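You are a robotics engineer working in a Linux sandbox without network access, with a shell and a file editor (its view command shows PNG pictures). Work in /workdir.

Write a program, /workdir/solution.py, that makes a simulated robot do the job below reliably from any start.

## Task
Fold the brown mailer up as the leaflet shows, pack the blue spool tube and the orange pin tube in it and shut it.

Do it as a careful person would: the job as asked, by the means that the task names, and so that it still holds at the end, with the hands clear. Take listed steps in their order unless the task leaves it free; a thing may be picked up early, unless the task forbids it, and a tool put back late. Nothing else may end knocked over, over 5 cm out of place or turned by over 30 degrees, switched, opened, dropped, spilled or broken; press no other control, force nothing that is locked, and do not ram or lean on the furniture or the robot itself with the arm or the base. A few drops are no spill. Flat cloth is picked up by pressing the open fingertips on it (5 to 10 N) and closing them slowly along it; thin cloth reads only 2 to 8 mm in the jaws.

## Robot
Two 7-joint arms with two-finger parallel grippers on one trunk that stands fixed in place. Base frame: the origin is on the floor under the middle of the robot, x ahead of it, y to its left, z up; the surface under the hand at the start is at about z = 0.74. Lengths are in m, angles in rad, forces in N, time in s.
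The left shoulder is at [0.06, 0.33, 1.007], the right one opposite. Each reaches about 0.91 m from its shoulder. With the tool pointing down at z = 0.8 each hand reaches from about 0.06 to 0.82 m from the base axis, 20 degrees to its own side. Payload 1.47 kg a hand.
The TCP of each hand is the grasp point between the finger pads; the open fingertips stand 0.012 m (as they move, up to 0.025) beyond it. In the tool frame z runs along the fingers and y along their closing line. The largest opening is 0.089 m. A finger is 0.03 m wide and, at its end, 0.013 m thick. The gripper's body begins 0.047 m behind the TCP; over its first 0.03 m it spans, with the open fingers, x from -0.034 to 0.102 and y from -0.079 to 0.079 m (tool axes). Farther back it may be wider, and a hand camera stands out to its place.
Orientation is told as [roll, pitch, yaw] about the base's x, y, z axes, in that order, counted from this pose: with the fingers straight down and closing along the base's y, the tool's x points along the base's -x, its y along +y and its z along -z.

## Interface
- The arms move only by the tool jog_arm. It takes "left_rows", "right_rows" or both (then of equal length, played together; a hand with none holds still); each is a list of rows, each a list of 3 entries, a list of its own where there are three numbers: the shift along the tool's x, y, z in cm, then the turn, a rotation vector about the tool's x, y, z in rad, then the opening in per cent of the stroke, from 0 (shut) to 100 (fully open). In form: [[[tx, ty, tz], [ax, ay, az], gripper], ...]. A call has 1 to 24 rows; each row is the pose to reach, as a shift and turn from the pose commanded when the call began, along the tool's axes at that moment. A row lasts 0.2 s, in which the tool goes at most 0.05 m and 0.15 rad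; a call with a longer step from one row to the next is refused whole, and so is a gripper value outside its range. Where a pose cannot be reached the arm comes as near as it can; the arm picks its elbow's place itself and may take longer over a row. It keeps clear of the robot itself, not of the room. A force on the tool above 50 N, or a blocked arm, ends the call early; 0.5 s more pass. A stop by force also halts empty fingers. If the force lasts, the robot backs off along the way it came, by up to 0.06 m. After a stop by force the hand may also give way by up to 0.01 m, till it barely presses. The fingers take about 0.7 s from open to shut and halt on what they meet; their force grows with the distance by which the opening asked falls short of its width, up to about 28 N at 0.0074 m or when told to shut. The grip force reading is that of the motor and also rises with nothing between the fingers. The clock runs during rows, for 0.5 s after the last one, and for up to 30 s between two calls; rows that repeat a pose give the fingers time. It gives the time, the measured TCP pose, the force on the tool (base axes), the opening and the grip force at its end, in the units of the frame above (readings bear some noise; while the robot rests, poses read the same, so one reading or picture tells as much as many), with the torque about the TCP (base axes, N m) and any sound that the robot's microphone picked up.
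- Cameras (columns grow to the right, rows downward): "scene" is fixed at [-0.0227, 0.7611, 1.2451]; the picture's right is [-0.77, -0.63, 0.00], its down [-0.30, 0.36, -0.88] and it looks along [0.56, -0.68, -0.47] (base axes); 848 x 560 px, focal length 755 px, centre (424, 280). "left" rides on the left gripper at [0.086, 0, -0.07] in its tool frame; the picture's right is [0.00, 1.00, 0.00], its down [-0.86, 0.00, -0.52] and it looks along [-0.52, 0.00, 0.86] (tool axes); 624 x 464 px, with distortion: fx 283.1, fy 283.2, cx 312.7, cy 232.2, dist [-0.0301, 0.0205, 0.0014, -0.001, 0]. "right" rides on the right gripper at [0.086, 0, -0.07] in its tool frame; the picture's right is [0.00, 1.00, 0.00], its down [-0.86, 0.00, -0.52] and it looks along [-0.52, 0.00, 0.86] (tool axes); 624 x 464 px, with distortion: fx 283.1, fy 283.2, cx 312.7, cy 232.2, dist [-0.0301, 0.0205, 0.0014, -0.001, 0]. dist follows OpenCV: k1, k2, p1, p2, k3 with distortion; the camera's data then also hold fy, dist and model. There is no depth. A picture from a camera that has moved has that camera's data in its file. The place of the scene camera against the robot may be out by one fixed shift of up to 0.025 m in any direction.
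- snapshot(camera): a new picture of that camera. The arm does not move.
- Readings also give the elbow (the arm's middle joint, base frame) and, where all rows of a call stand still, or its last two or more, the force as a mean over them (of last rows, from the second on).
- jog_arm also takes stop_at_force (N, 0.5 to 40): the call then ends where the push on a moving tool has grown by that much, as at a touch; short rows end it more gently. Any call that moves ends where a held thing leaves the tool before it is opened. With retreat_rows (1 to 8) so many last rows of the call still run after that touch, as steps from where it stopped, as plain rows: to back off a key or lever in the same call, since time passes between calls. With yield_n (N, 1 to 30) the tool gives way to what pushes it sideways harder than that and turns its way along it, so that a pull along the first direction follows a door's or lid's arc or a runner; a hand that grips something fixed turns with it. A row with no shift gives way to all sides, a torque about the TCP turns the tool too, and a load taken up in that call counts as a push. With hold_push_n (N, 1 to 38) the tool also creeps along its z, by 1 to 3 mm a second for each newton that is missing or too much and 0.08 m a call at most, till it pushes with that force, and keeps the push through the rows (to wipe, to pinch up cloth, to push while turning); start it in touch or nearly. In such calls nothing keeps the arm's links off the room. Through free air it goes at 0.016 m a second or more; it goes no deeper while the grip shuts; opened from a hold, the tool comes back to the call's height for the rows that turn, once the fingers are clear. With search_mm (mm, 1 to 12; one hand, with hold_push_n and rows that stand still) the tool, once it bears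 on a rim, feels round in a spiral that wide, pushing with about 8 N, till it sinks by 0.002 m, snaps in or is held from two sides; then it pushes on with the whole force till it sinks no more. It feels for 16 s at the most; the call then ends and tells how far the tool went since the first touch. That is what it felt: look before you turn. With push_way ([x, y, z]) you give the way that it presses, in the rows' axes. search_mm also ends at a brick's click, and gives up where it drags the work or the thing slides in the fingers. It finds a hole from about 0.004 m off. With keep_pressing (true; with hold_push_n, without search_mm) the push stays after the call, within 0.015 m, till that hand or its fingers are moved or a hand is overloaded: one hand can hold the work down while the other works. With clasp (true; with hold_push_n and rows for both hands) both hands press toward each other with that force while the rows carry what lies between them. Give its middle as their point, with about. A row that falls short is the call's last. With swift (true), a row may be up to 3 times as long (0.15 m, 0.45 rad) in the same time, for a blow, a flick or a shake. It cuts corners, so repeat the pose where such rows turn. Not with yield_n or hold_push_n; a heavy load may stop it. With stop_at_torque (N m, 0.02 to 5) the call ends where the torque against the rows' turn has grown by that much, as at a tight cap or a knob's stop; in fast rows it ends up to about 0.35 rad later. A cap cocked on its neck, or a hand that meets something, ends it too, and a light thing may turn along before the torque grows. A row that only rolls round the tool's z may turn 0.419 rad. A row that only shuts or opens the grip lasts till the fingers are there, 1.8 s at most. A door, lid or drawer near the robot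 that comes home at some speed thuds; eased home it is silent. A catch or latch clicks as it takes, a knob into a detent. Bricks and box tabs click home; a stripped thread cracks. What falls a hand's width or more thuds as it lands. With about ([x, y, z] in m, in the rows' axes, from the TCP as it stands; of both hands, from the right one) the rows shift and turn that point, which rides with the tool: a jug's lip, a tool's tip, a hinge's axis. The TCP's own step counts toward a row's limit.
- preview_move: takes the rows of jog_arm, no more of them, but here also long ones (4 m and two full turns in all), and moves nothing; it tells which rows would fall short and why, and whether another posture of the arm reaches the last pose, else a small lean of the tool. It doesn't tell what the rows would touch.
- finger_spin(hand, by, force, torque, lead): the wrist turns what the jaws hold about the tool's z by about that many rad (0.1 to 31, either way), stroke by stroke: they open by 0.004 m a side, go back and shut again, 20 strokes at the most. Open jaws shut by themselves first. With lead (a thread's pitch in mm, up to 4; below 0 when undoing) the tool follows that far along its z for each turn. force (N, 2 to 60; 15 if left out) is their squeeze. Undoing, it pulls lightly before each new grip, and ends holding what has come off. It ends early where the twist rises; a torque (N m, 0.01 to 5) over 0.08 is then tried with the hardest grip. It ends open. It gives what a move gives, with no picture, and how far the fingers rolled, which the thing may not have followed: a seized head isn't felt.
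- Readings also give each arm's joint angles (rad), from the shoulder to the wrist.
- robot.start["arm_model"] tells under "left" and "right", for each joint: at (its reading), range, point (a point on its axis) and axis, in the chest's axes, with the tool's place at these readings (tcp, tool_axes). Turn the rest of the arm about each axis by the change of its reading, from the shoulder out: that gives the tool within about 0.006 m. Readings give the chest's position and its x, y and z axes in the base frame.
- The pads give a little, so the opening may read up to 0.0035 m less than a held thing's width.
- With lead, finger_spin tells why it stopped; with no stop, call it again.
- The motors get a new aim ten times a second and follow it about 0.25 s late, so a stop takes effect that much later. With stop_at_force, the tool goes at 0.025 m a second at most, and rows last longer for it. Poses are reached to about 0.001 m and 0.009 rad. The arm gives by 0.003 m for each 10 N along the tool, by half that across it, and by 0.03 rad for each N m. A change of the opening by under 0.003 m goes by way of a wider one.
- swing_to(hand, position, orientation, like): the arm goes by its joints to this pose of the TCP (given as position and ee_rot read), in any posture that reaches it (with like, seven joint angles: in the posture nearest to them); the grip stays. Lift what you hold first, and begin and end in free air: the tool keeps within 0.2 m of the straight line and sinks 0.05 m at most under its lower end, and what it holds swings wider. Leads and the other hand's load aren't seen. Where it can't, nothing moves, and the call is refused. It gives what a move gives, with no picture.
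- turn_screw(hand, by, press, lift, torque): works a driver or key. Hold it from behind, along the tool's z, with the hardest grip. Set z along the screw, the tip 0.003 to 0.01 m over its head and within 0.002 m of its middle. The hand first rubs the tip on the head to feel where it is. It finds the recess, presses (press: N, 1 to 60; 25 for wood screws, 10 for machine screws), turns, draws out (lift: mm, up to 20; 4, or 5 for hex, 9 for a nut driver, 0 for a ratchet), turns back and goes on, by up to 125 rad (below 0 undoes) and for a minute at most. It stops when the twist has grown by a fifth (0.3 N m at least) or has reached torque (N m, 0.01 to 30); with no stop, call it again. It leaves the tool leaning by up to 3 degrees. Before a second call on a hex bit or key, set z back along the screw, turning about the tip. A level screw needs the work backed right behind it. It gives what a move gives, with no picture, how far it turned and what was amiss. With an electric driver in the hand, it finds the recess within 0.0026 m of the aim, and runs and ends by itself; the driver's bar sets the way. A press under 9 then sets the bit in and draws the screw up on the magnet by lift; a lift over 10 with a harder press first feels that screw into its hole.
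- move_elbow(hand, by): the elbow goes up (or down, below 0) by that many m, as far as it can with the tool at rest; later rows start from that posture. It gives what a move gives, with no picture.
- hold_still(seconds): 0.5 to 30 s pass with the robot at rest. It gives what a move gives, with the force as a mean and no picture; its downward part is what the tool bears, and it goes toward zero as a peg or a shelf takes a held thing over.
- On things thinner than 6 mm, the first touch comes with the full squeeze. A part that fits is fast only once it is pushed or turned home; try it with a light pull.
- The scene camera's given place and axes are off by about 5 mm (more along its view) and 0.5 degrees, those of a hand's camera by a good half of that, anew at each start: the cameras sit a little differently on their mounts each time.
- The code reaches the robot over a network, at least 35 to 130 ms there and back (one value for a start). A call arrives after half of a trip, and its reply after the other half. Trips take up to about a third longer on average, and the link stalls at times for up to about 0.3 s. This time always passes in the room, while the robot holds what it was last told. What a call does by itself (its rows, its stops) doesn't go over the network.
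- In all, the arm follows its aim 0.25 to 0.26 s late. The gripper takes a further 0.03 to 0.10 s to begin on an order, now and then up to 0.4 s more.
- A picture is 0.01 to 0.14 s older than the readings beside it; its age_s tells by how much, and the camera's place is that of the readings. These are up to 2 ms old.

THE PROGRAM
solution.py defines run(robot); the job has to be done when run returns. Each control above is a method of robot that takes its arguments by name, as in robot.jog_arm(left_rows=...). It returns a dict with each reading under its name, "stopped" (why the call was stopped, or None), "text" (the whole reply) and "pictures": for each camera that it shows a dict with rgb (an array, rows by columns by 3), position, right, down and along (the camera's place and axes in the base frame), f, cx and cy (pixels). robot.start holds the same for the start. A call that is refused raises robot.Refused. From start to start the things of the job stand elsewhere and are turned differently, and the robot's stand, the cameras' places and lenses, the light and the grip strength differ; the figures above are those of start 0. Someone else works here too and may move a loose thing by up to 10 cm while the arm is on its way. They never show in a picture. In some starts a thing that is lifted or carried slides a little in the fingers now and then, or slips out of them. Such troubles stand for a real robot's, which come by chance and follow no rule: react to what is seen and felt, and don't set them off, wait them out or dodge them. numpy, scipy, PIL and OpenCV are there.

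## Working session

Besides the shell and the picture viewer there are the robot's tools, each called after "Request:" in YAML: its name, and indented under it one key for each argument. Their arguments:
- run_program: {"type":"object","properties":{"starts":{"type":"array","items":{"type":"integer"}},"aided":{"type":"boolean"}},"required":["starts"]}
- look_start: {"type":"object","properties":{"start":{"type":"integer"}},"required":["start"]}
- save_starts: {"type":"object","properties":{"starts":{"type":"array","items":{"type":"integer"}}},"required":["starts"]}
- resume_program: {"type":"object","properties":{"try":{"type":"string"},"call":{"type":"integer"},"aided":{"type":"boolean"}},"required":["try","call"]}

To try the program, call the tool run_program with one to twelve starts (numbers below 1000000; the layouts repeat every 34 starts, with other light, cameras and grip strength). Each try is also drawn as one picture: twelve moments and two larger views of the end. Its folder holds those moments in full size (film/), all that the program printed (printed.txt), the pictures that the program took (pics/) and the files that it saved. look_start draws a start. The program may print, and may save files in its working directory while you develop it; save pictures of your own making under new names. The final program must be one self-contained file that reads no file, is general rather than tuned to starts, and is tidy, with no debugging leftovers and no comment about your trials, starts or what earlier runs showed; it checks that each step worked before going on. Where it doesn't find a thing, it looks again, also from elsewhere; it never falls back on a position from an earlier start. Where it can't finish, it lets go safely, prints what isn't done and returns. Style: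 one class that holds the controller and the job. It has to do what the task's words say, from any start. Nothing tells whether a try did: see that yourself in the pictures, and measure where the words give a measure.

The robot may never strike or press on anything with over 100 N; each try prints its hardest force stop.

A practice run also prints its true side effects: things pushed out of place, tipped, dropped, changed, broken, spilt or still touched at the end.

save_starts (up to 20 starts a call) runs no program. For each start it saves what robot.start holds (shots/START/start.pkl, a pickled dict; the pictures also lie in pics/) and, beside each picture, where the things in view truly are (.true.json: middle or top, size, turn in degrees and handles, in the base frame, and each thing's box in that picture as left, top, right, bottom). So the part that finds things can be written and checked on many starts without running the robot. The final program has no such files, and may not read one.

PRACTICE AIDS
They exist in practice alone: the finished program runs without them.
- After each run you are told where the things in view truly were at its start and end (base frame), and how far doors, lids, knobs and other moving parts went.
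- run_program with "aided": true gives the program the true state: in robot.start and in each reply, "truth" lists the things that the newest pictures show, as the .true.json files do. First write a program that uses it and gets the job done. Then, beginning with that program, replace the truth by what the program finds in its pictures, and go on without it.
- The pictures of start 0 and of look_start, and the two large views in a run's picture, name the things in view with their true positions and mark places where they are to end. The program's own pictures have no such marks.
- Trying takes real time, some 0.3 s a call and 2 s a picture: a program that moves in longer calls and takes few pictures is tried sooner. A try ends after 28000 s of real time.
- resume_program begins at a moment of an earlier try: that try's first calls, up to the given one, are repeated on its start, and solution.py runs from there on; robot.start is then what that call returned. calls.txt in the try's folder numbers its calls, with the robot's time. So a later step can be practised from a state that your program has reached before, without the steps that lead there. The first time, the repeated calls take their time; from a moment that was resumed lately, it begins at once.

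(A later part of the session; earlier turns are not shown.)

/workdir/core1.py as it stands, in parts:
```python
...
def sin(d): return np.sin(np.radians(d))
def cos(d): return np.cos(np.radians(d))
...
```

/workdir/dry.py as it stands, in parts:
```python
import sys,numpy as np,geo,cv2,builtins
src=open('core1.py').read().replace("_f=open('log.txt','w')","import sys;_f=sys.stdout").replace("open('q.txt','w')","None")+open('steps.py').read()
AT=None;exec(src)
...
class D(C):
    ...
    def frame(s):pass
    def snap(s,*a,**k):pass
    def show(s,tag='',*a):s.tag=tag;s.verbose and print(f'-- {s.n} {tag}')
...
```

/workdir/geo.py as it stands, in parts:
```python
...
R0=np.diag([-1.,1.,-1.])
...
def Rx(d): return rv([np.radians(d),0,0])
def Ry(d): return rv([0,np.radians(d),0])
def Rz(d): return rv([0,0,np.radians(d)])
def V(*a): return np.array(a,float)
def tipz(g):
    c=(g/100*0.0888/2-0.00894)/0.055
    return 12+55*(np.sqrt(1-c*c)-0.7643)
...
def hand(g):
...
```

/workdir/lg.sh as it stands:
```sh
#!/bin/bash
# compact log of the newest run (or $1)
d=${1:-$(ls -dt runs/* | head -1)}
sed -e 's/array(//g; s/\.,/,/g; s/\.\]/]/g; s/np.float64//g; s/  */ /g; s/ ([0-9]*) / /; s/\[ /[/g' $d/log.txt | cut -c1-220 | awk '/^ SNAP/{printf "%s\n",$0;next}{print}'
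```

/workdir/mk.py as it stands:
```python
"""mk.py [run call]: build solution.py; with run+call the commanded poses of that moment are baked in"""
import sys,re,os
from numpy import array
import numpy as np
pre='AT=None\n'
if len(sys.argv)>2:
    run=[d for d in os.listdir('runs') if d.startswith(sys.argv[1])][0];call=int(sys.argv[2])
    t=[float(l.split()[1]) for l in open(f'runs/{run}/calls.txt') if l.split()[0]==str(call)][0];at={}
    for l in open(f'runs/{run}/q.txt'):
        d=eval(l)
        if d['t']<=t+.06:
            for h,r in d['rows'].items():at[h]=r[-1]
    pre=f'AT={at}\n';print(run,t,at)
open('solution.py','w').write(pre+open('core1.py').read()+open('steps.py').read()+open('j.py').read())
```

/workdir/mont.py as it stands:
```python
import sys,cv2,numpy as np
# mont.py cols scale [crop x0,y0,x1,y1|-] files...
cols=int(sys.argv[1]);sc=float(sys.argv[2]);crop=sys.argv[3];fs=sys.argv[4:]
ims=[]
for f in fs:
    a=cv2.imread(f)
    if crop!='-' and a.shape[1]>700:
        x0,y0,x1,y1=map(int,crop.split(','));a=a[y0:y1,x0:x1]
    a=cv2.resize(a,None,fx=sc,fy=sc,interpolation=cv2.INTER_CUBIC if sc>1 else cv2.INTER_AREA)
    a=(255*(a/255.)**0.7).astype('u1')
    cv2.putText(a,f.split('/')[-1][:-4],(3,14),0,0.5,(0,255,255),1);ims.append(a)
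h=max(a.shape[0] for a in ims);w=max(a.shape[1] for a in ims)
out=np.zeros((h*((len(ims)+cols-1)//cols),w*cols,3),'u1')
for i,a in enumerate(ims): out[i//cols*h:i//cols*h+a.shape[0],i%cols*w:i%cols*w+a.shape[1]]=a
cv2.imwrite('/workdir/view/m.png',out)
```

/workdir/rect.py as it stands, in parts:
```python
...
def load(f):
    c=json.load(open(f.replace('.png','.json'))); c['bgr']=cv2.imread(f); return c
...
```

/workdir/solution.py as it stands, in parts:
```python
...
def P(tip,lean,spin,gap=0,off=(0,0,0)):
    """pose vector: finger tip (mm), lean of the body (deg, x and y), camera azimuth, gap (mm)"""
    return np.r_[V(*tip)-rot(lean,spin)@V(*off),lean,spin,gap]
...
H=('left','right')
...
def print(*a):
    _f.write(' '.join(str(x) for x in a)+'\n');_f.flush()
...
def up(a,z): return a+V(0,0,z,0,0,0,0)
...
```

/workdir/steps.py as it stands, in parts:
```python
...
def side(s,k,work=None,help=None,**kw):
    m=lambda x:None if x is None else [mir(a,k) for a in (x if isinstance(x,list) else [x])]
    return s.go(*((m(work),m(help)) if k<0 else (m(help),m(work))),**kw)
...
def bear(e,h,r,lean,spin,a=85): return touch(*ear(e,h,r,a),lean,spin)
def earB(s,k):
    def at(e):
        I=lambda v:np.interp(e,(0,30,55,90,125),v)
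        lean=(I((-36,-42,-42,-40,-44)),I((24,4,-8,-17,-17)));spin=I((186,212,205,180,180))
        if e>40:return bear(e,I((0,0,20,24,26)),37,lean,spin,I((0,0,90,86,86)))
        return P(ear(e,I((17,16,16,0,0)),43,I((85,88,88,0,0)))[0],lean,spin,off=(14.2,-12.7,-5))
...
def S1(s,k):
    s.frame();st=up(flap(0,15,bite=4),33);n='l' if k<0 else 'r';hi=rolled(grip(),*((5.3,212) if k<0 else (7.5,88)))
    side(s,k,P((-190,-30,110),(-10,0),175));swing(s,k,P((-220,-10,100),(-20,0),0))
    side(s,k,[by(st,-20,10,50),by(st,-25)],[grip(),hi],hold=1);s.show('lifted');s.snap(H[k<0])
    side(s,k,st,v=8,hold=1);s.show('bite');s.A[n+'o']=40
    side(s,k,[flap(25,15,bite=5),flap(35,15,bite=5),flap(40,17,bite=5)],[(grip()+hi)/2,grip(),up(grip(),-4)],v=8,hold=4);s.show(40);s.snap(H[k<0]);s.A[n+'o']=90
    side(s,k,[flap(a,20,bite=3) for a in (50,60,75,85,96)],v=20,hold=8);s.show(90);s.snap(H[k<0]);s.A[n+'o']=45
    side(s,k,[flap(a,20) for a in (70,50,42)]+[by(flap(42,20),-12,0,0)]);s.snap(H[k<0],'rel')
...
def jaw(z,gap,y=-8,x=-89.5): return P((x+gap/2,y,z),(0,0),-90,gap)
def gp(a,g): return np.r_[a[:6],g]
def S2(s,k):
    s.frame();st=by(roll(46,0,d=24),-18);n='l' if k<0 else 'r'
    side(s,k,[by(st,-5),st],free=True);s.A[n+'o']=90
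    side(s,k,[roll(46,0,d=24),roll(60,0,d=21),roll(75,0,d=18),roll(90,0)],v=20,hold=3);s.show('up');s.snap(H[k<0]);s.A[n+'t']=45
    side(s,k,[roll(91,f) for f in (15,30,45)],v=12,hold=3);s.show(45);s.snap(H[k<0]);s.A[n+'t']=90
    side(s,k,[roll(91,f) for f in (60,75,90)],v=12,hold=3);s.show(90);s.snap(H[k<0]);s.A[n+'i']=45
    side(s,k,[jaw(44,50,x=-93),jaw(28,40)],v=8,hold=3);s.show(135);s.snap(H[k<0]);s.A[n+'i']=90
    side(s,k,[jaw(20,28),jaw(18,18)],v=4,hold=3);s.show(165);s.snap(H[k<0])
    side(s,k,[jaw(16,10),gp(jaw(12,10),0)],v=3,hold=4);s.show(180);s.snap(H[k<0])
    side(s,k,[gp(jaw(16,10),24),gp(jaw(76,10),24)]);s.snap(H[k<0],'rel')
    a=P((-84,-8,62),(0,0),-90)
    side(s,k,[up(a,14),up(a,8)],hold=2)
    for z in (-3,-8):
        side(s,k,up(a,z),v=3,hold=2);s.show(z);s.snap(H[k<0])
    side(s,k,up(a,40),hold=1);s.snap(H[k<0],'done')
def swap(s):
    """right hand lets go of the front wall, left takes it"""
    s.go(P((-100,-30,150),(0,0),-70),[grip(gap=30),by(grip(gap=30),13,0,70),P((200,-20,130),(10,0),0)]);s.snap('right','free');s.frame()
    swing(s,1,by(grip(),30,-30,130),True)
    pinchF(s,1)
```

```bash
cd /workdir; ./lg.sh
```

```text
 SNAP r ([-36, 419, 2]), 2.0, 0) bw=84 fw=90 rbe=-8
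free t 118.7 l [-114.8 75. 15. ] F[0.4 -0.4 0. ] | r [45. -51.1 15.3] F[-0.6 0.1 5.1] gap2.7 
20 t 120.9 l [-118.6 52.7 15.1] F[-0.1 0.9 -0.5] | r [45.2 -51.5 15.3] F[0.8 -0.8 6.6] gap3.2 
 SNAP r ([0, 0, 2]), 1.0, 0) bw=84 fw=90 lbe=21 rbe=-8
30 t 122.6 l [-118.8 47.2 14.6] F[-0.7 1.2 0.1] | r [45.3 -51.5 15.3] F[1. -0.5 5.6] gap3.2 
 SNAP r ([0, 0, 2]), 0.0, 0) bw=84 fw=90 lbe=30 rbe=-8
55 t 124.5 l [-121.7 29.5 21.2] F[-0.4 5. 1.4] | r [45.4 -53. 15.1] F[1.1 -3.5 7.4] gap3.2 
 SNAP r ([-1, -3, 5]), 2.0, 4) bw=95 fw=94 lbe=38 rbe=-8
100 t 126.7 l [-92.7 11.6 27.4] F[0.2 0.3 0.4] | r [46. -51. 15] F[1.6 -1. 7.9] gap3.0 
 SNAP r ([1, 1, 2]), 0.0, 0) bw=88 fw=90 lbe=95 rbe=-8
116 t 128.2 l [-82.5 11.1 28. ] F[-0.3 0.4 -0.4] | r [46. -50.8 15. ] F[0.2 -0. 5.2] gap3.0 
 SNAP r ([1, 1, 2]), 0.0, 0) bw=87 fw=90 lbe=108 rbe=-8
 SNAP rel r ([1, 1, 2]), 0.0, 0) bw=81 fw=90 lbe=55 rbe=-8
free t 141.0 l [-124.1 34. 16.9] F[0.4 -0.4 0.5] | r [45.4 -50.4 14.9] F[-0.1 0.2 5.2] gap3.0 
110 t 143.2 l [-89.2 21.9 17.1] F[-1.1 1. -0.5] | r [45.5 -50.3 14.9] F[-0.9 -1.4 5.6] gap3.0 
 SNAP r ([1, 2, 2]), 0.0, 0) bw=80 fw=90 lbe=104 rbe=-8
158 t 145.0 l [-66.8 26.4 17.1] F[-0.5 -0.9 -0.7] | r [45.5 -50.2 14.9] F[-0.2 0.2 5.7] gap3.5 
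 SNAP r ([1, 2, 2]), 0.0, 0) bw=76 fw=90 lbe=146
 SNAP rel r ([1, 1, 2]), 0.0, 0) bw=76 fw=90 lbe=85 rbe=-8
pushed t 159.3 l [-122.5 61.7 111.5] F[-0.3 -0.2 -0.5] | r [45.4 -50.4 15. ] F[0.1 -0.5 5.8] gap2.7 
 SNAP r ([0, 1, 2]), 0.0, 0) bw=91 fw=90 lbe=85 rbe=-8
 SNAP rel r ([0, 1, 2]), 0.0, 0) bw=86 fw=90 rbe=-8
free t 168.0 l [-114.2 -81.7 33.9] F[-0.2 0.3 0.5] | r [45.3 -50.4 15. ] F[0.8 -0.5 5.8] gap2.7 
40 t 169.8 l [-120.4 -47.9 34.3] F[-0.6 -2.8 0.5] | r [45.3 -48.9 15.2] F[0.1 1.7 5.6] gap3.1 
 SNAP r ([1, 3, 2]), -1.0, 0) bw=85 fw=90 lbe=85 lfe=23 rbe=-8
100 t 171.7 l [-95.9 -19.4 34.3] F[-1.6 1.2 0.4] | r [45.6 -49.9 15. ] F[1.4 -0.1 5.7] gap2.8 
 SNAP r ([1, 2, 2]), 0.0, 0) bw=85 fw=90 lbe=85 lfe=99 rbe=-8
158 t 173.6 l [-64.3 -22. 33.9] F[-0.3 0.2 -0.7] | r [45.7 -50.3 14.8] F[1.4 -0.5 4.8] gap3.1 
 SNAP r ([1, 1, 2]), 0.0, 0) bw=85 fw=90 lbe=85 lfe=162 rbe=-8
 SNAP rel r ([1, 2, 2]), 0.0, 0) bw=85 fw=90 lbe=85 lfe=85 rbe=-8
lifted t 182.8 l [-235.5 -22.1 12.3] F[0.1 -0. -1.2] | r [47.5 -51.4 31.1] F[-0.2 -0.5 -0.3] gap2.8 
 SNAP r ([1, -0, 17]), 0.0, 7) bw=84 fw=85 lfe=85 rbe=-8 row=3
bite t 184.4 l [-210.2 -21.6 12.3] F[-0.4 0.2 0.1] | r [47.6 -51.4 31.1] F[0.2 -0.1 0. ] gap2.8 
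40 t 187.4 l [-181.6 -22.2 54.6] F[-0.5 0.9 -0.3] | r [44.4 -50.7 15. ] F[1.3 -0.9 5.7] gap2.8 
 SNAP r ([-1, 1, 2]), 0.0, 0) bw=83 fw=90 lbe=85 lfe=85 liw=8 low=33 lwt=9 rbe=-8
90 t 191.1 l [-91.2 -22.1 93.6] F[-1.6 0.5 -0.1] | r [44.3 -50.6 15. ] F[0.8 -0.1 6.2] gap2.8 
 SNAP r ([-1, 1, 2]), 0.0, 0) bw=83 fw=90 lbe=90 lfe=90 liw=7 low=90 lwt=9 rbe=-8
 SNAP rel r ([-1, 1, 2]), 0.0, 0) bw=83 fw=90 lbe=85 lfe=86 low=46 rbe=-8
up t 198.1 l [-121.2 -11.2 108.8] F[0.5 -0. -0.7] gap29.3 | r [44.5 -51.4 14.9] F[0.9 -0.2 5.4] gap2.8 
 SNAP r ([0, 0, 2]), 0.0, 0) bw=83 fw=90 lbe=89 lfe=89 liw=3 low=87 lwt=4 rbe=-8
45 t 200.6 l [-79.1 -9.5 102.6] F[-0.4 -1. 2. ] gap37.9 | r [44.6 -51.5 14.9] F[0.5 -0.4 7.3] gap2.8 
 SNAP r ([-0, -1, 2]), 0.0, 0) bw=83 fw=90 lbe=90 lfe=90 liw=13 low=90 lwt=34
90 t 203.0 l [-70.8 -7.4 65.7] F[0.5 -0.2 0.9] gap61.7 | r [44.4 -51.4 14.9] F[-0.6 0. 5.9] gap2.8 
 SNAP r ([-1, 0, 2]), 0.0, 0) bw=83 fw=90 lbe=89 lfe=89 liw=10 low=89 lwt=78
135 t 205.5 l [-69.8 -7.4 28.4] F[-1.6 0.9 3.6] gap40.4 | r [44.6 -51.8 14.7] F[1.5 -1. 7.2] gap2.8 
 SNAP r ([-0, -1, 1]), 0.0, 0) bw=84 fw=90 lbe=95 lfe=90 liw=46 low=90 lwt=90
165 t 207.8 l [-79.7 -7.5 20.2] F[-1.9 -0.8 5.7] gap20.7 | r [45.4 -52.1 14.6] F[1.1 -0.6 5.4] gap2.8 
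 SNAP r ([-0, -1, 1]), 0.0, 0) bw=84 fw=90 lbe=89 lfe=89 liw=77 low=89 lwt=87 rbe=-8
180 t 210.1 l [-84.4 -6.9 18.9] F[-4.9 -5.6 19.5] gap8.9 | r [45.5 -52. 14.5] F[1. -1. 5.5] gap2.8 
 SNAP r ([-0, -1, 1]), 0.0, 0) bw=84 fw=90 lbe=90 lfe=90 liw=106 low=90 lwt=74 rbe=-8
 SNAP rel r ([-0, -1, 2]), 0.0, 0) bw=84 fw=90 lbe=89 lfe=90 liw=103 low=90 lwt=76
 >> ['heard: click']
-3 t 214.9 l [-82.8 -7.5 62.6] F[-0.5 -2.6 8.4] | r [44.8 -51.9 14.4] F[-0.5 0.7 3.8] gap2.8 
 SNAP r ([-0, -1, 1]), 0.0, 0) bw=84 fw=90 lbe=90 lfe=90 liw=97 low=90 lwt=82
-8 t 216.3 l [-82.5 -7.2 61.6] F[-2.2 -6.2 16.4] | r [44.9 -51.9 14.4] F[0.1 0.9 3.8] gap2.8 
 SNAP r ([-0, -1, 1]), 0.0, 0) bw=84 fw=90 lbe=90 lfe=90 liw=89 low=90 lwt=90
 SNAP done r ([-0, -1, 2]), 0.0, 0) bw=84 fw=90 lbe=89 lfe=89 liw=90 low=90 lwt=90
 SNAP s ([-0, -1, 2]), 0.0, 0) bw=84 fw=90 lbe=89 lfe=89 liw=90 low=90 lwt=90
 SNAP free r ([1, -1, 1]), 0.0, 0) lbe=89 lfe=89 liw=90 low=90 lwt=90
pinched t 229.9 l [-44. -50.7 16.4] F[0.5 -0.3 2.3] gap2.9 | r [198.4 -19.1 129.6] F[-0.4 0.7 0.2] 
pressed t 231.1 l [-44. -50.6 16.3] F[0.1 -3.1 11.8] gap2.9 | r [198.4 -19.3 129.7] F[-0.3 0. 0.7] 
 SNAP l ([0, 1, 2]), 0.0, 0) bw=84 fw=90 lbe=89 liw=90 low=90 lwt=90
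free t 233.6 l [-44.1 -51.2 16.2] F[0.7 -1.9 12. ] gap3.2 | r [113.3 78.8 17.3] F[-1. 0.2 -0.3] 
20 t 235.8 l [-44. -51.4 16.1] F[-0.7 -2.3 11.9] gap3.2 | r [115.5 55.1 17.3] F[0.8 0.6 0.1] 
 SNAP l ([1, -0, 2]), 0.0, 0) bw=84 fw=90 lbe=89 liw=90 low=90 lwt=90 rbe=20
30 t 237.5 l [-44.1 -51.4 16. ] F[0.5 -2.1 10.7] gap3.2 | r [115.2 50. 16.9] F[0.4 1.7 0.6] 
 SNAP l ([1, -0, 2]), 0.0, 0) bw=84 fw=90 lbe=89 liw=90 low=90 lwt=90 rbe=29
55 t 239.4 l [-44.1 -51.5 16. ] F[-0.8 -3. 11.5] gap3.2 | r [118.1 29.5 21. ] F[1.1 1. 0. ] 
 SNAP l ([1, -1, 3]), -1.0, 1) bw=91 fw=91 lbe=90 liw=90 low=90 lwt=90 rbe=52
100 t 241.7 l [-44. -51. 15.9] F[-1. -1.5 10.3] gap2.7 | r [90.6 14.8 28.8] F[0.2 0.7 -0.6] 
 SNAP l ([0, 0, 3]), 0.0, 1) bw=91 fw=91 lbe=90 liw=90 low=90 lwt=90 rbe=102
116 t 243.2 l [-44.1 -50.9 15.9] F[-0.7 -0.3 10.7] gap3.2 | r [79.8 15.4 29.3] F[0.8 -0.2 0.9] 
 SNAP l ([0, 1, 3]), 0.0, 1) bw=91 fw=91 lbe=90 liw=90 low=90 lwt=90 rbe=120
 SNAP rel l ([0, 1, 2]), 0.0, 0) bw=91 fw=90 lbe=90 liw=90 low=90 lwt=90 rbe=62
free t 255.4 l [-43.9 -50.5 15.6] F[1.2 -0.7 9.6] gap2.9 | r [123.5 35. 15.1] F[-1. -0.1 0.6] 
110 t 257.6 l [-44.2 -50.5 15.4] F[-1.4 -0.7 9.3] gap3.3 | r [87.6 22.7 16.6] F[1.3 -0.7 0.6] 
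 SNAP l ([0, 1, 2]), 0.0, 0) bw=91 fw=90 lbe=90 liw=90 low=90 lwt=90 rbe=110
158 t 259.5 l [-44.7 -50.3 15.5] F[-1.5 0.4 8.7] gap3.3 | r [65.6 27.2 16.7] F[0.4 -1.4 -0.3] 
 SNAP l ([-1, 2, 2]), 0.0, 0) bw=91 fw=90 lbe=90 liw=90 low=90 lwt=90 rbe=159
 SNAP rel l ([0, 1, 2]), 0.0, 0) bw=91 fw=90 lbe=90 liw=90 low=90 lwt=90 rbe=94
pushed t 273.0 l [-44.4 -50.7 15.1] F[0. 0.1 7.8] gap2.8 | r [122.3 61.1 111.2] F[-0.9 0.2 -0.1] 
 SNAP l ([0, 1, 2]), 0.0, 0) bw=91 fw=90 lbe=90 liw=90 low=90 lwt=90 rbe=94 rlw=3
 SNAP rel l ([0, 1, 2]), 0.0, 0) bw=91 fw=90 lbe=90 liw=90 low=90 lwt=90 rbe=94
free t 281.8 l [-44.3 -50.8 15. ] F[1. 0.1 8.7] gap2.8 | r [114.2 -81.9 33.2] F[0.3 -0.8 0.4] 
40 t 283.6 l [-44.2 -49.6 15.1] F[1. 0.9 7. ] gap3.0 | r [119.4 -47.8 33.7] F[0.4 -2.2 -0.3] 
 SNAP l ([-1, 3, 2]), 1.0, 0) bw=91 fw=90 lbe=90 liw=90 low=90 lwt=90 rbe=94 rfe=27
100 t 285.5 l [-44.3 -50.4 15. ] F[0.1 0.7 7.7] gap2.9 | r [96.1 -19.4 33.9] F[0.8 -0.8 -0.6] 
 SNAP l ([0, 1, 2]), 0.0, 0) bw=91 fw=90 lbe=90 liw=90 low=90 lwt=90 rbe=94 rfe=100
158 t 287.4 l [-44.3 -50.9 14.8] F[-1.4 -0.5 9. ] gap3.2 | r [63.8 -21.5 34.4] F[0. 0.5 0.5] 
 SNAP l ([0, 0, 2]), 0.0, 0) bw=91 fw=90 lbe=90 liw=90 low=90 lwt=90 rbe=94 rfe=160
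 SNAP rel l ([0, 1, 2]), 0.0, 0) bw=91 fw=90 lbe=90 liw=90 low=90 lwt=90 rbe=94 rfe=84
lifted t 296.8 l [-47.2 -50.6 20.8] F[0.3 -0.4 0.1] gap2.6 | r [235.7 -22.1 12. ] F[-0.2 -0.6 -0.2] 
 SNAP l ([-2, 1, 14]), 0.0, 8) bw=91 fw=90 lbe=90 liw=90 low=90 lwt=90 rbe=94 rfe=84
bite t 298.5 l [-47.2 -50.9 20.8] F[-0.8 0.2 -0.6] gap2.6 | r [211. -21.5 12.1] F[-0.2 -0.9 -0.7] 
40 t 301.4 l [-44.2 -50.9 14.8] F[-0.2 -2.8 8.4] gap2.6 | r [181.4 -22.3 54.3] F[0.7 0.3 -0.8] 
 SNAP l ([0, 1, 2]), 0.0, 0) bw=91 fw=90 lbe=90 liw=90 low=90 lwt=90 rbe=94 rfe=84 riw=8 row=33 rwt=8
90 t 305.1 l [-44. -50.6 14.8] F[-1.6 -1. 6.8] gap2.6 | r [91.5 -22.1 93.1] F[0.7 0.3 -0.4] 
 SNAP l ([0, 1, 2]), 0.0, 0) bw=91 fw=90 lbe=89 liw=90 low=90 lwt=90 rbe=94 rfe=90 riw=6 row=90 rwt=8
 SNAP rel l ([0, 1, 2]), 0.0, 0) bw=91 fw=90 lbe=89 liw=90 low=90 lwt=90 rfe=86 row=46
up t 312.1 l [-43.8 -51.2 14.7] F[-0.1 -0.6 7.5] gap2.6 | r [120.4 -10.9 108.9] F[0.8 -0. -0.4] gap30.2 
 SNAP l ([0, 0, 2]), 0.0, 0) bw=91 fw=90 lbe=89 liw=90 low=90 lwt=90 rbe=94 rfe=89 riw=3 row=88 rwt=4
45 t 315.3 l [-44. -51.3 14.7] F[1.1 -0.6 4.7] gap2.6 | r [79.2 -9.9 101.9] F[1.6 1.1 0.4] gap37.8 
 SNAP l ([0, 0, 2]), 0.0, 0) bw=91 fw=90 lbe=89 liw=90 low=90 lwt=90 rbe=94 rfe=90 riw=13 row=90 rwt=34
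90 t 317.8 l [-45.5 -50.4 14.9] F[-3.1 -0.3 7.5] gap3.2 | r [72.6 -6.6 66.8] F[6. 0.1 4.5] gap62.6 
 SNAP l ([-3, 2, 2]), 1.0, 0) bw=91 fw=90 lbe=89 liw=90 low=90 lwt=90 rbe=94 rfe=90 riw=11 row=90 rwt=75
135 t 320.3 l [-44.1 -51.4 14.5] F[0.5 -0.9 7.2] gap2.7 | r [69.5 -8.1 27.6] F[0.1 0.7 3.2] gap40.5 
 SNAP l ([0, 0, 1]), 0.0, 0) bw=91 fw=90 lbe=89 liw=90 low=90 lwt=90 rbe=94 rfe=90 riw=36 row=90 rwt=99
165 t 322.6 l [-44.4 -51.4 14.2] F[-1.1 -1.1 6.6] gap2.7 | r [78.9 -7.4 20.2] F[-0.1 -0.3 6.4] gap22.5 
 SNAP l ([0, 0, 1]), 0.0, 0) bw=91 fw=90 lbe=89 liw=90 low=90 lwt=90 rbe=89 rfe=89 riw=67 row=89 rwt=94
180 t 324.8 l [-44.3 -51.4 14. ] F[-0.1 0.5 6.3] gap2.7 | r [80.1 -7.7 20.6] F[-0.1 -6.7 20.1] gap20.3 
 SNAP l ([0, 0, 1]), 0.0, 0) bw=91 fw=90 lbe=89 liw=90 low=90 lwt=90 rbe=89 rfe=89 riw=77 row=89 rwt=88
 SNAP rel l ([0, 0, 2]), 0.0, 0) bw=91 fw=90 lbe=90 liw=90 low=90 lwt=89 rbe=89 rfe=87 riw=43 row=62 rwt=60
-3 t 329.7 l [-44.2 -51.3 14.2] F[0.4 -0. 6.4] gap2.7 | r [83.6 -8. 62.1] F[1.9 -2.7 10.3] 
 SNAP l ([0, 0, 1]), 0.0, 0) bw=91 fw=90 lbe=89 liw=90 low=90 lwt=89 rbe=89 rfe=88 riw=52 row=51 rwt=67
-8 t 331.2 l [-44.3 -51.1 14. ] F[-0.2 0.4 6. ] gap2.7 | r [83.1 -7.6 61.7] F[2.7 -5.4 18. ] 
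 SNAP l ([0, 0, 1]), 0.0, 0) bw=91 fw=90 lbe=89 liw=90 low=90 lwt=89 rbe=91 rfe=90 riw=56 row=51 rwt=64
 SNAP done l ([0, 0, 2]), 0.0, 0) bw=91 fw=90 lbe=89 liw=90 low=90 lwt=89 rbe=92 rfe=86 riw=40 row=51 rwt=54
 SNAP s ([0, 0, 2]), 0.0, 0) bw=91 fw=90 lbe=89 liw=90 low=90 lwt=89 rbe=92 rfe=86 riw=40 row=51 rwt=54
```

```bash
cd /workdir
awk '$2>311 && $2<323' runs/035_start25/calls.txt
python - <<'E'
s=open('steps.py').read()
a=s.index("    side(s,k,[jaw(44,50,x=-93)");b=s.index('def swap')
s=s[:a]+'''    S3(s,k)
def S3(s,k):
    n='l' if k<0 else 'r'
    side(s,k,[jaw(44,54,x=-93),jaw(27,43)],v=8,hold=3);s.show(135);s.snap(H[k<0]);s.A[n+'i']=90
    side(s,k,[jaw(19,32),jaw(18,26)],v=4,hold=3);s.show(160);s.snap(H[k<0])
    side(s,k,[jaw(19,18),jaw(20,10),gp(jaw(20,10),0)],v=3,hold=4);s.show(180);s.snap(H[k<0])
    side(s,k,gp(jaw(20,10),5.5),hold=4);s.show('eased');print(s.st[H[k>0]+'_grip_force'])
    for z in (10,5):
        side(s,k,gp(jaw(z,10),5.5),v=4,hold=2);s.show(z);s.snap(H[k<0])
    side(s,k,[gp(jaw(16,10),5.5),gp(jaw(16,10),24),gp(jaw(76,10),24)]);s.snap(H[k<0],'rel')
    a=P((-84,-8,62),(0,0),-90)
    side(s,k,[up(a,14),up(a,8)],hold=2)
    for z in (-3,-8):
        side(s,k,up(a,z),v=3,hold=2);s.show(z);s.snap(H[k<0])
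    side(s,k,up(a,40),hold=1);s.snap(H[k<0],'done')
'''+s[b:]
s=s.replace("lean=(I((-36,-42,-42,-40,-44))","lean=(I((-36,-42,-36,-40,-44))").replace("bear(e,I((0,0,20,24,26)),37,lean","bear(e,I((0,0,16,23,26)),I((0,0,42,37,37)),lean")
open('steps.py','w').write(s)
E
python dry.py "
s=D(P((-230,20,130),(-10,0),170),grip(),{'bw':85,'fw':90});k=-1
earB(s,k)"
cat > j.py <<'E'
def job(s):
    s.snap('left');s.frame();S3(s,1);s.snap()
E
```

```text
190 312.1 s jog_arm
191 312.2 s snapshot
192 315.3 s jog_arm
193 315.4 s snapshot
194 317.8 s jog_arm
195 317.9 s snapshot
196 320.3 s jog_arm
197 320.4 s snapshot
198 322.6 s jog_arm
199 322.6 s snapshot
1 earB l[4.5, lw, body]
6 earB l[0.7, lw, knuckle]
```

View /workdir/runs/035_start25/film.png

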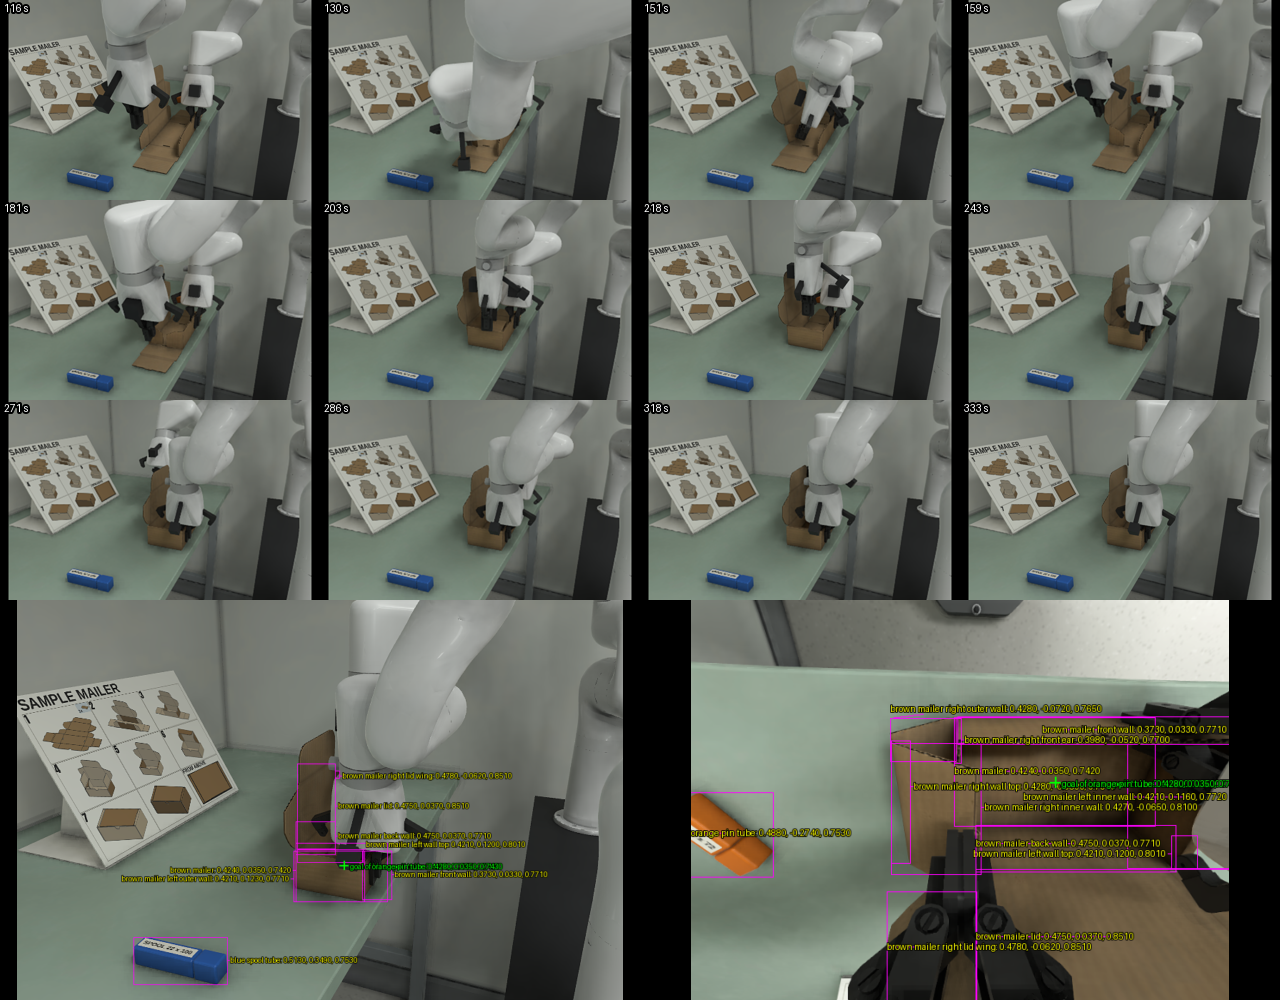

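```bash
cd /workdir; python mk.py 035 195
```

```text
035_start25 317.9 {'left': [-78.18, 369.96, 12.0, -11.99, -0.42, 182.0, 0.0], 'right': [36.77, 418.19, 66.07, 0.0, 0.0, 264.0, 62.0]}
```

Request:
resume_program:
  try: "035_start25"
  call: 195
  aided: true

```text
start 25: the program ran to its end; ended at 335 s after 22 calls; force stops 0; side effects: sample box front is still touched; picture: runs/036_start25/film.png
truly, at the start (base frame, m): brown mailer middle [0.514, -0.014, 0.741], turned -81.0 degrees; blue spool tube middle [0.513, 0.349, 0.753], turned -176.0 degrees; brown mailer inside top [0.518, -0.013, 0.743], turned -81.0 degrees; orange pin tube middle [0.488, -0.274, 0.753], turned 28.0 degrees; brown mailer left inner wall middle [0.485, 0.166, 0.741], turned to -0.0 degrees (shut 90.0, open 0.0); brown mailer left wall top middle [0.49, 0.135, 0.741], turned to -0.0 degrees (shut 90.0, open 0.0); brown mailer left back ear middle [0.576, 0.105, 0.741], turned to 0.0 degrees (shut 90.0, open 0.0); brown mailer left outer wall middle [0.495, 0.102, 0.741], turned to -0.0 degrees (shut 90.0, open 0.0); brown mailer left lid wing middle [0.657, 0.109, 0.741], turned to 0.0 degrees (shut 90.0, open 0.0); brown mailer right front ear middle [0.453, -0.133, 0.741], turned to -0.0 degrees (shut 90.0, open 0.0); brown mailer right wall top middle [0.539, -0.163, 0.741], turned to -0.0 degrees (shut 90.0, open 0.0); brown mailer right outer wall middle [0.534, -0.131, 0.741], turned to -0.0 degrees (shut 90.0, open 0.0); brown mailer right inner wall middle [0.544, -0.195, 0.741], turned to -0.0 degrees (shut 90.0, open 0.0); brown mailer front wall middle [0.435, -0.027, 0.741], turned to 0.0 degrees (shut 90.0, open 0.0); brown mailer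 left front ear middle [0.419, 0.079, 0.741], turned to -0.0 degrees (shut 90.0, open 0.0); brown mailer back wall middle [0.595, -0.001, 0.741], turned to -0.0 degrees (shut 90.0, open 0.0)
truly, at the end (base frame, m): brown mailer middle [0.424, 0.036, 0.742], turned -88.0 degrees; blue spool tube middle [0.513, 0.349, 0.753], turned -176.0 degrees; brown mailer inside top [0.428, 0.036, 0.743], turned -88.0 degrees; orange pin tube middle [0.488, -0.274, 0.753], turned 28.0 degrees; brown mailer front wall middle [0.373, 0.034, 0.771], turned to 89.9 degrees (shut 90.0, open 0.0); brown mailer left inner wall middle [0.421, 0.117, 0.772], turned to 90.3 degrees (shut 90.0, open 0.0); brown mailer right lid wing middle [0.479, -0.061, 0.851], turned to 1.2 degrees (shut 90.0, open 0.0); brown mailer left outer wall middle [0.421, 0.124, 0.771], turned to 89.5 degrees (shut 90.0, open 0.0); brown mailer right wall top middle [0.427, -0.05, 0.8], turned to 93.9 degrees (shut 90.0, open 0.0); brown mailer left wall top middle [0.421, 0.121, 0.801], turned to 89.0 degrees (shut 90.0, open 0.0); brown mailer right inner wall middle [0.427, -0.046, 0.771], turned to 85.4 degrees (shut 90.0, open 0.0); brown mailer right outer wall middle [0.427, -0.053, 0.771], turned to 89.5 degrees (shut 90.0, open 0.0); brown mailer right front ear middle [0.398, -0.05, 0.77], turned to 89.4 degrees (shut 90.0, open 0.0); brown mailer right back ear middle [0.456, -0.048, 0.77], turned to 89.4 degrees (shut 90.0, open 0.0); brown mailer lid middle [0.476, 0.038, 0.851], turned to 0.3 degrees (shut 90.0, open 0.0); brown mailer back wall middle [0.476, 0.037, 0.771], turned to 90.0 degrees (shut 90.0, open 0.0)
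truly, parts that move: brown mailer left inner wall turns from 90 (shut) to 0 (open) degrees: -0 at the start, -0 to 105.8 on the way, 90.3 at the end; brown mailer left wall top turns from 90 (shut) to 0 (open) degrees: -0 at the start, -0 to 89.3 on the way, 89 at the end; brown mailer left back ear turns from 90 (shut) to 0 (open) degrees: 0 at the start, -8.3 to 146.7 on the way, 89.4 at the end; brown mailer left outer wall turns from 90 (shut) to 0 (open) degrees: -0 at the start, -0.4 to 90.4 on the way, 89.5 at the end; brown mailer left lid wing turns from 90 (shut) to 0 (open) degrees: 0 at the start, 0 to 1.3 on the way, 1.1 at the end; brown mailer right front ear turns from 90 (shut) to 0 (open) degrees: -0 at the start, -0.4 to 160.4 on the way, 89.4 at the end; brown mailer right wall top turns from 90 (shut) to 0 (open) degrees: -0 at the start, -0.3 to 99.4 on the way, 93.9 at the end; brown mailer right outer wall turns from 90 (shut) to 0 (open) degrees: -0 at the start, -0 to 90.4 on the way, 89.5 at the end
```

```bash
cd /workdir; ./lg.sh
```

```text
 SNAP l ([-36, 425, 2]), 2.0, 0) fw=90 lbe=89 lfe=89 liw=90 low=90 lwt=89 rbe=91 rfe=89 riw=10 row=89 rwt=78
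135 t 317.6 l [-43.4 -52.1 14.5] F[-0. -1. 7.8] gap2.8 | r [68.3 -7.7 27.3] F[1.1 0.8 2.7] gap43.8 
 SNAP l ([-0, -1, 1]), 0.0, 0) fw=90 lbe=89 lfe=89 liw=90 low=90 lwt=89 rbe=91 rfe=90 riw=34 row=90 rwt=99
160 t 319.7 l [-43.8 -52.1 14.4] F[-1.3 0. 6.7] gap2.8 | r [76.3 -7.6 18.8] F[0.6 -0.1 3. ] gap27.1 
 SNAP l ([-0, -1, 1]), 0.0, 0) fw=90 lbe=89 lfe=89 liw=90 low=90 lwt=89 rbe=90 rfe=90 riw=57 row=90 rwt=99
180 t 322.5 l [-43.5 -52.2 14.2] F[-0.9 -1. 7.3] gap2.8 | r [85.3 -8. 19.4] F[2.3 0.2 -0.1] gap9.3 
 SNAP l ([-0, -1, 1]), 0.0, 0) fw=90 lbe=89 lfe=89 liw=90 low=90 lwt=89 rbe=90 rfe=90 riw=110 row=90 rwt=70
eased t 324.1 l [-43.5 -52.2 14.2] F[-2.2 -1.4 7. ] gap2.8 | r [85.3 -8. 19.4] F[2.8 1.4 -0.1] gap9.3 
18.3
10 t 325.7 l [-43.6 -52.3 14.1] F[-1.2 0.2 5.7] gap2.8 | r [85.1 -7.3 18.9] F[7.2 -5.7 19.6] gap9.4 
 SNAP l ([-0, -1, 1]), 0.0, 0) fw=90 lbe=89 lfe=89 liw=90 low=90 lwt=89 rbe=90 rfe=90 riw=105 row=90 rwt=75
 >> ['heard: click']
5 t 327.2 l [-43.8 -52.2 14. ] F[-1.6 0.6 5.6] gap2.8 | r [84.7 -5.8 13.2] F[6.4 -2.5 17.3] gap9.4 
 SNAP l ([0, 0, 1]), 0.0, 0) fw=90 lbe=89 lfe=89 liw=90 low=90 lwt=89 rbe=90 rfe=90 riw=98 row=90 rwt=82
 SNAP rel l ([-0, -1, 1]), 0.0, 0) fw=90 lbe=89 lfe=89 liw=90 low=90 lwt=89 rbe=89 rfe=89 riw=97 row=90 rwt=82
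-3 t 332.4 l [-43.3 -52.3 13.9] F[-0.1 0.2 6.8] gap2.8 | r [82.5 -7.7 62.4] F[1.1 -3.1 6.8] 
 SNAP l ([-0, -1, 1]), 0.0, 0) fw=90 lbe=89 lfe=89 liw=90 low=90 lwt=89 rbe=90 rfe=90 riw=96 row=90 rwt=84
-8 t 333.9 l [-43.3 -52.3 13.8] F[0.3 0.6 3.9] gap2.8 | r [82.1 -7.4 61.4] F[2.7 -3.8 13.5] 
 SNAP l ([-0, -1, 1]), 0.0, 0) fw=90 lbe=89 lfe=89 liw=90 low=90 lwt=89 rbe=90 rfe=90 riw=85 row=90 rwt=94
 SNAP done l ([-0, -1, 2]), 0.0, 0) fw=90 lbe=89 lfe=89 liw=90 low=90 lwt=89 rbe=89 rfe=89 riw=85 row=90 rwt=94
 SNAP s ([-0, -1, 2]), 0.0, 0) bw=90 fw=90 lbe=89 liw=90 low=90 lwt=89 rbe=89 rfe=89 riw=85 row=90
```

```bash
cd /workdir
cat > t3.py <<'E'
import numpy as np,geo,itertools
from geo import *
from scipy.optimize import differential_evolution as de
A=dict(fw=90,bw=90,lfe=90,rfe=90,lbe=90,rbe=90,lo=90,lt=90,li=90,ro=90,rt=90,ri=90)
Hn=hand(32/.888);pts=np.vstack([q.p for q in Hn if q.name not in('wrist',)])
tip=tipz(32/.888)
def cl(p,R):
    Q=pts@R.T+p
    def boxd(lo,hi):
        d=np.maximum(lo-Q,Q-hi);return (np.linalg.norm(np.maximum(d,0),axis=1)+np.minimum(d.max(1),0)).min()
    return (boxd(V(-90,-250,0),V(90,-50,60)),boxd(V(-129,50,0),V(129,250,212)),boxd(V(-250,-53,0),V(-80,53,62)),boxd(V(80,-53,0),V(250,53,62)))
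def mk(x,phi,L,drop,cam):
    x0,y0,g,lean,tilt=x
    T=Rz(phi)@Rx(tilt);h=13*(abs(np.cos(np.radians(tilt)))+abs(np.sin(np.radians(tilt))))
    c=V(x0,y0,3+drop+h);R=T@Ry(lean)@Rz(cam)@R0
    return c,c+T@V(g,0,-3)-R[:,2]*tip,R
for L,phis in((110,(0,15,25,35)),(82,(0,30,60,90))):
  for phi in phis:
    for drop in (0,10):
      best=None
      for cam in (0,180):
        ex=(L*np.cos(np.radians(phi))+26*np.sin(np.radians(phi)))/2;ey=(L*np.sin(np.radians(phi))+26*np.cos(np.radians(phi)))/2
        f=lambda x:-min(cl(*mk(x,phi,L,drop,cam)[1:]))
        r=de(f,[(-72+ex,72-ex),(-43+ey,47-ey),(-L/2+25,L/2-25),(-35,35),(-25,25)],seed=1,maxiter=25,popsize=8,tol=.01,polish=False)
        if best is None or r.fun<best[0]:best=(r.fun,cam,r.x)
      print(L,phi,drop,'clear',round(-best[0],1),'cam',best[1],np.round(best[2]),np.round(cl(*mk(best[2],phi,L,drop,best[1])[1:])))
E
time python t3.py
```

```text
110 0 0 clear -5.2 cam 180 [-1. 10. 11. -0. 22.] [-5. -5. 54. 29.]
110 0 10 clear -1.2 cam 0 [-14.  11.  14.   0.  25.] [-1. -1. 38. 55.]
110 15 0 clear -5.0 cam 0 [ 5. 12. -7. -4. 22.] [-5. -5. 23. 43.]
110 15 10 clear -1.4 cam 0 [-6. 13. -4. -4. 25.] [-1. -1. 32. 52.]
110 25 0 clear -3.6 cam 0 [-7.  4. 13. -7. 19.] [-4. -4. 23. 31.]
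110 25 10 clear -0.4 cam 0 [-9.  9.  8. -9. 23.] [-0. -0. 29. 39.]
110 35 0 clear -1.2 cam 0 [  8.   1.  16. -16.  13.] [-1. -1. 13. 23.]
110 35 10 clear 2.0 cam 0 [ 15.   1.  25. -11.  22.] [ 2.  2. 43.  5.]
82 0 0 clear -5.2 cam 180 [-2. 10.  6. -0. 22.] [-5. -5. 50. 29.]
82 0 10 clear -1.2 cam 0 [-25.  11.   7.   0.  25.] [-1. -1. 38. 64.]
82 30 0 clear -2.5 cam 0 [-9.  6.  5. -4. 19.] [-2. -2. 31. 33.]
82 30 10 clear 0.4 cam 0 [-3.  7. 12. -9. 22.] [ 0.  1. 31. 29.]
82 60 0 clear 9.4 cam 0 [-20.   0.   8. -16.   2.] [ 9.  9. 11. 40.]
82 60 10 clear 13.0 cam 0 [  2.   4.  10. -18.   6.] [13. 13. 38. 25.]
82 90 0 clear 19.1 cam 0 [  3.   1. -10. -10.  -0.] [19. 19. 22. 20.]
82 90 10 clear 22.3 cam 0 [  6.  -1.  -2. -14.  -0.] [22. 22. 30. 29.]
real	1m20.388s
user	1m19.955s
sys	0m0.232s
```

```bash
cd /workdir; ls runs/036_start25/pics | tail -5; python mont.py 2 0.75 - runs/035_start25/film/*0[67]*.png 2>&1 | tail -1; ls runs/035_start25/film; cat shots/25/pics/*scene*.true.json | python -c "
import json,sys
d=json.load(sys.stdin)
d=d if isinstance(d,list) else d['things']
for x in d:
    if 'tube' in x['name'] or x['name'] in('brown mailer','brown mailer inside'):print(x)
"
```

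```text
252_left.png
254_left.json
254_left.png
255_scene.json
255_scene.png
00_116s.png
01_130s.png
02_151s.png
03_159s.png
04_181s.png
05_203s.png
06_218s.png
07_243s.png
08_271s.png
09_286s.png
10_318s.png
11_333s.png
{'name': 'brown mailer', 'centre': [0.514, -0.014, 0.741], 'size': [0.176, 0.103, 0.003], 'yaw': -81.0, 'tilt': 0, 'foot_top_z': [0.74, 0.743], 'box': [345, 316, 463, 383]}
{'name': 'blue spool tube', 'centre': [0.513, 0.349, 0.753], 'size': [0.11, 0.026, 0.026], 'yaw': -176.0, 'tilt': 0, 'foot_top_z': [0.74, 0.766], 'box': [163, 472, 294, 538]}
{'name': 'brown mailer inside', 'top': [0.518, -0.013, 0.743], 'size': [0.132, 0.076], 'yaw': -81.0}
{'name': 'orange pin tube', 'centre': [0.488, -0.274, 0.753], 'size': [0.082, 0.026, 0.026], 'yaw': 28.0, 'tilt': 0, 'foot_top_z': [0.74, 0.766], 'box': [466, 267, 521, 288]}
```

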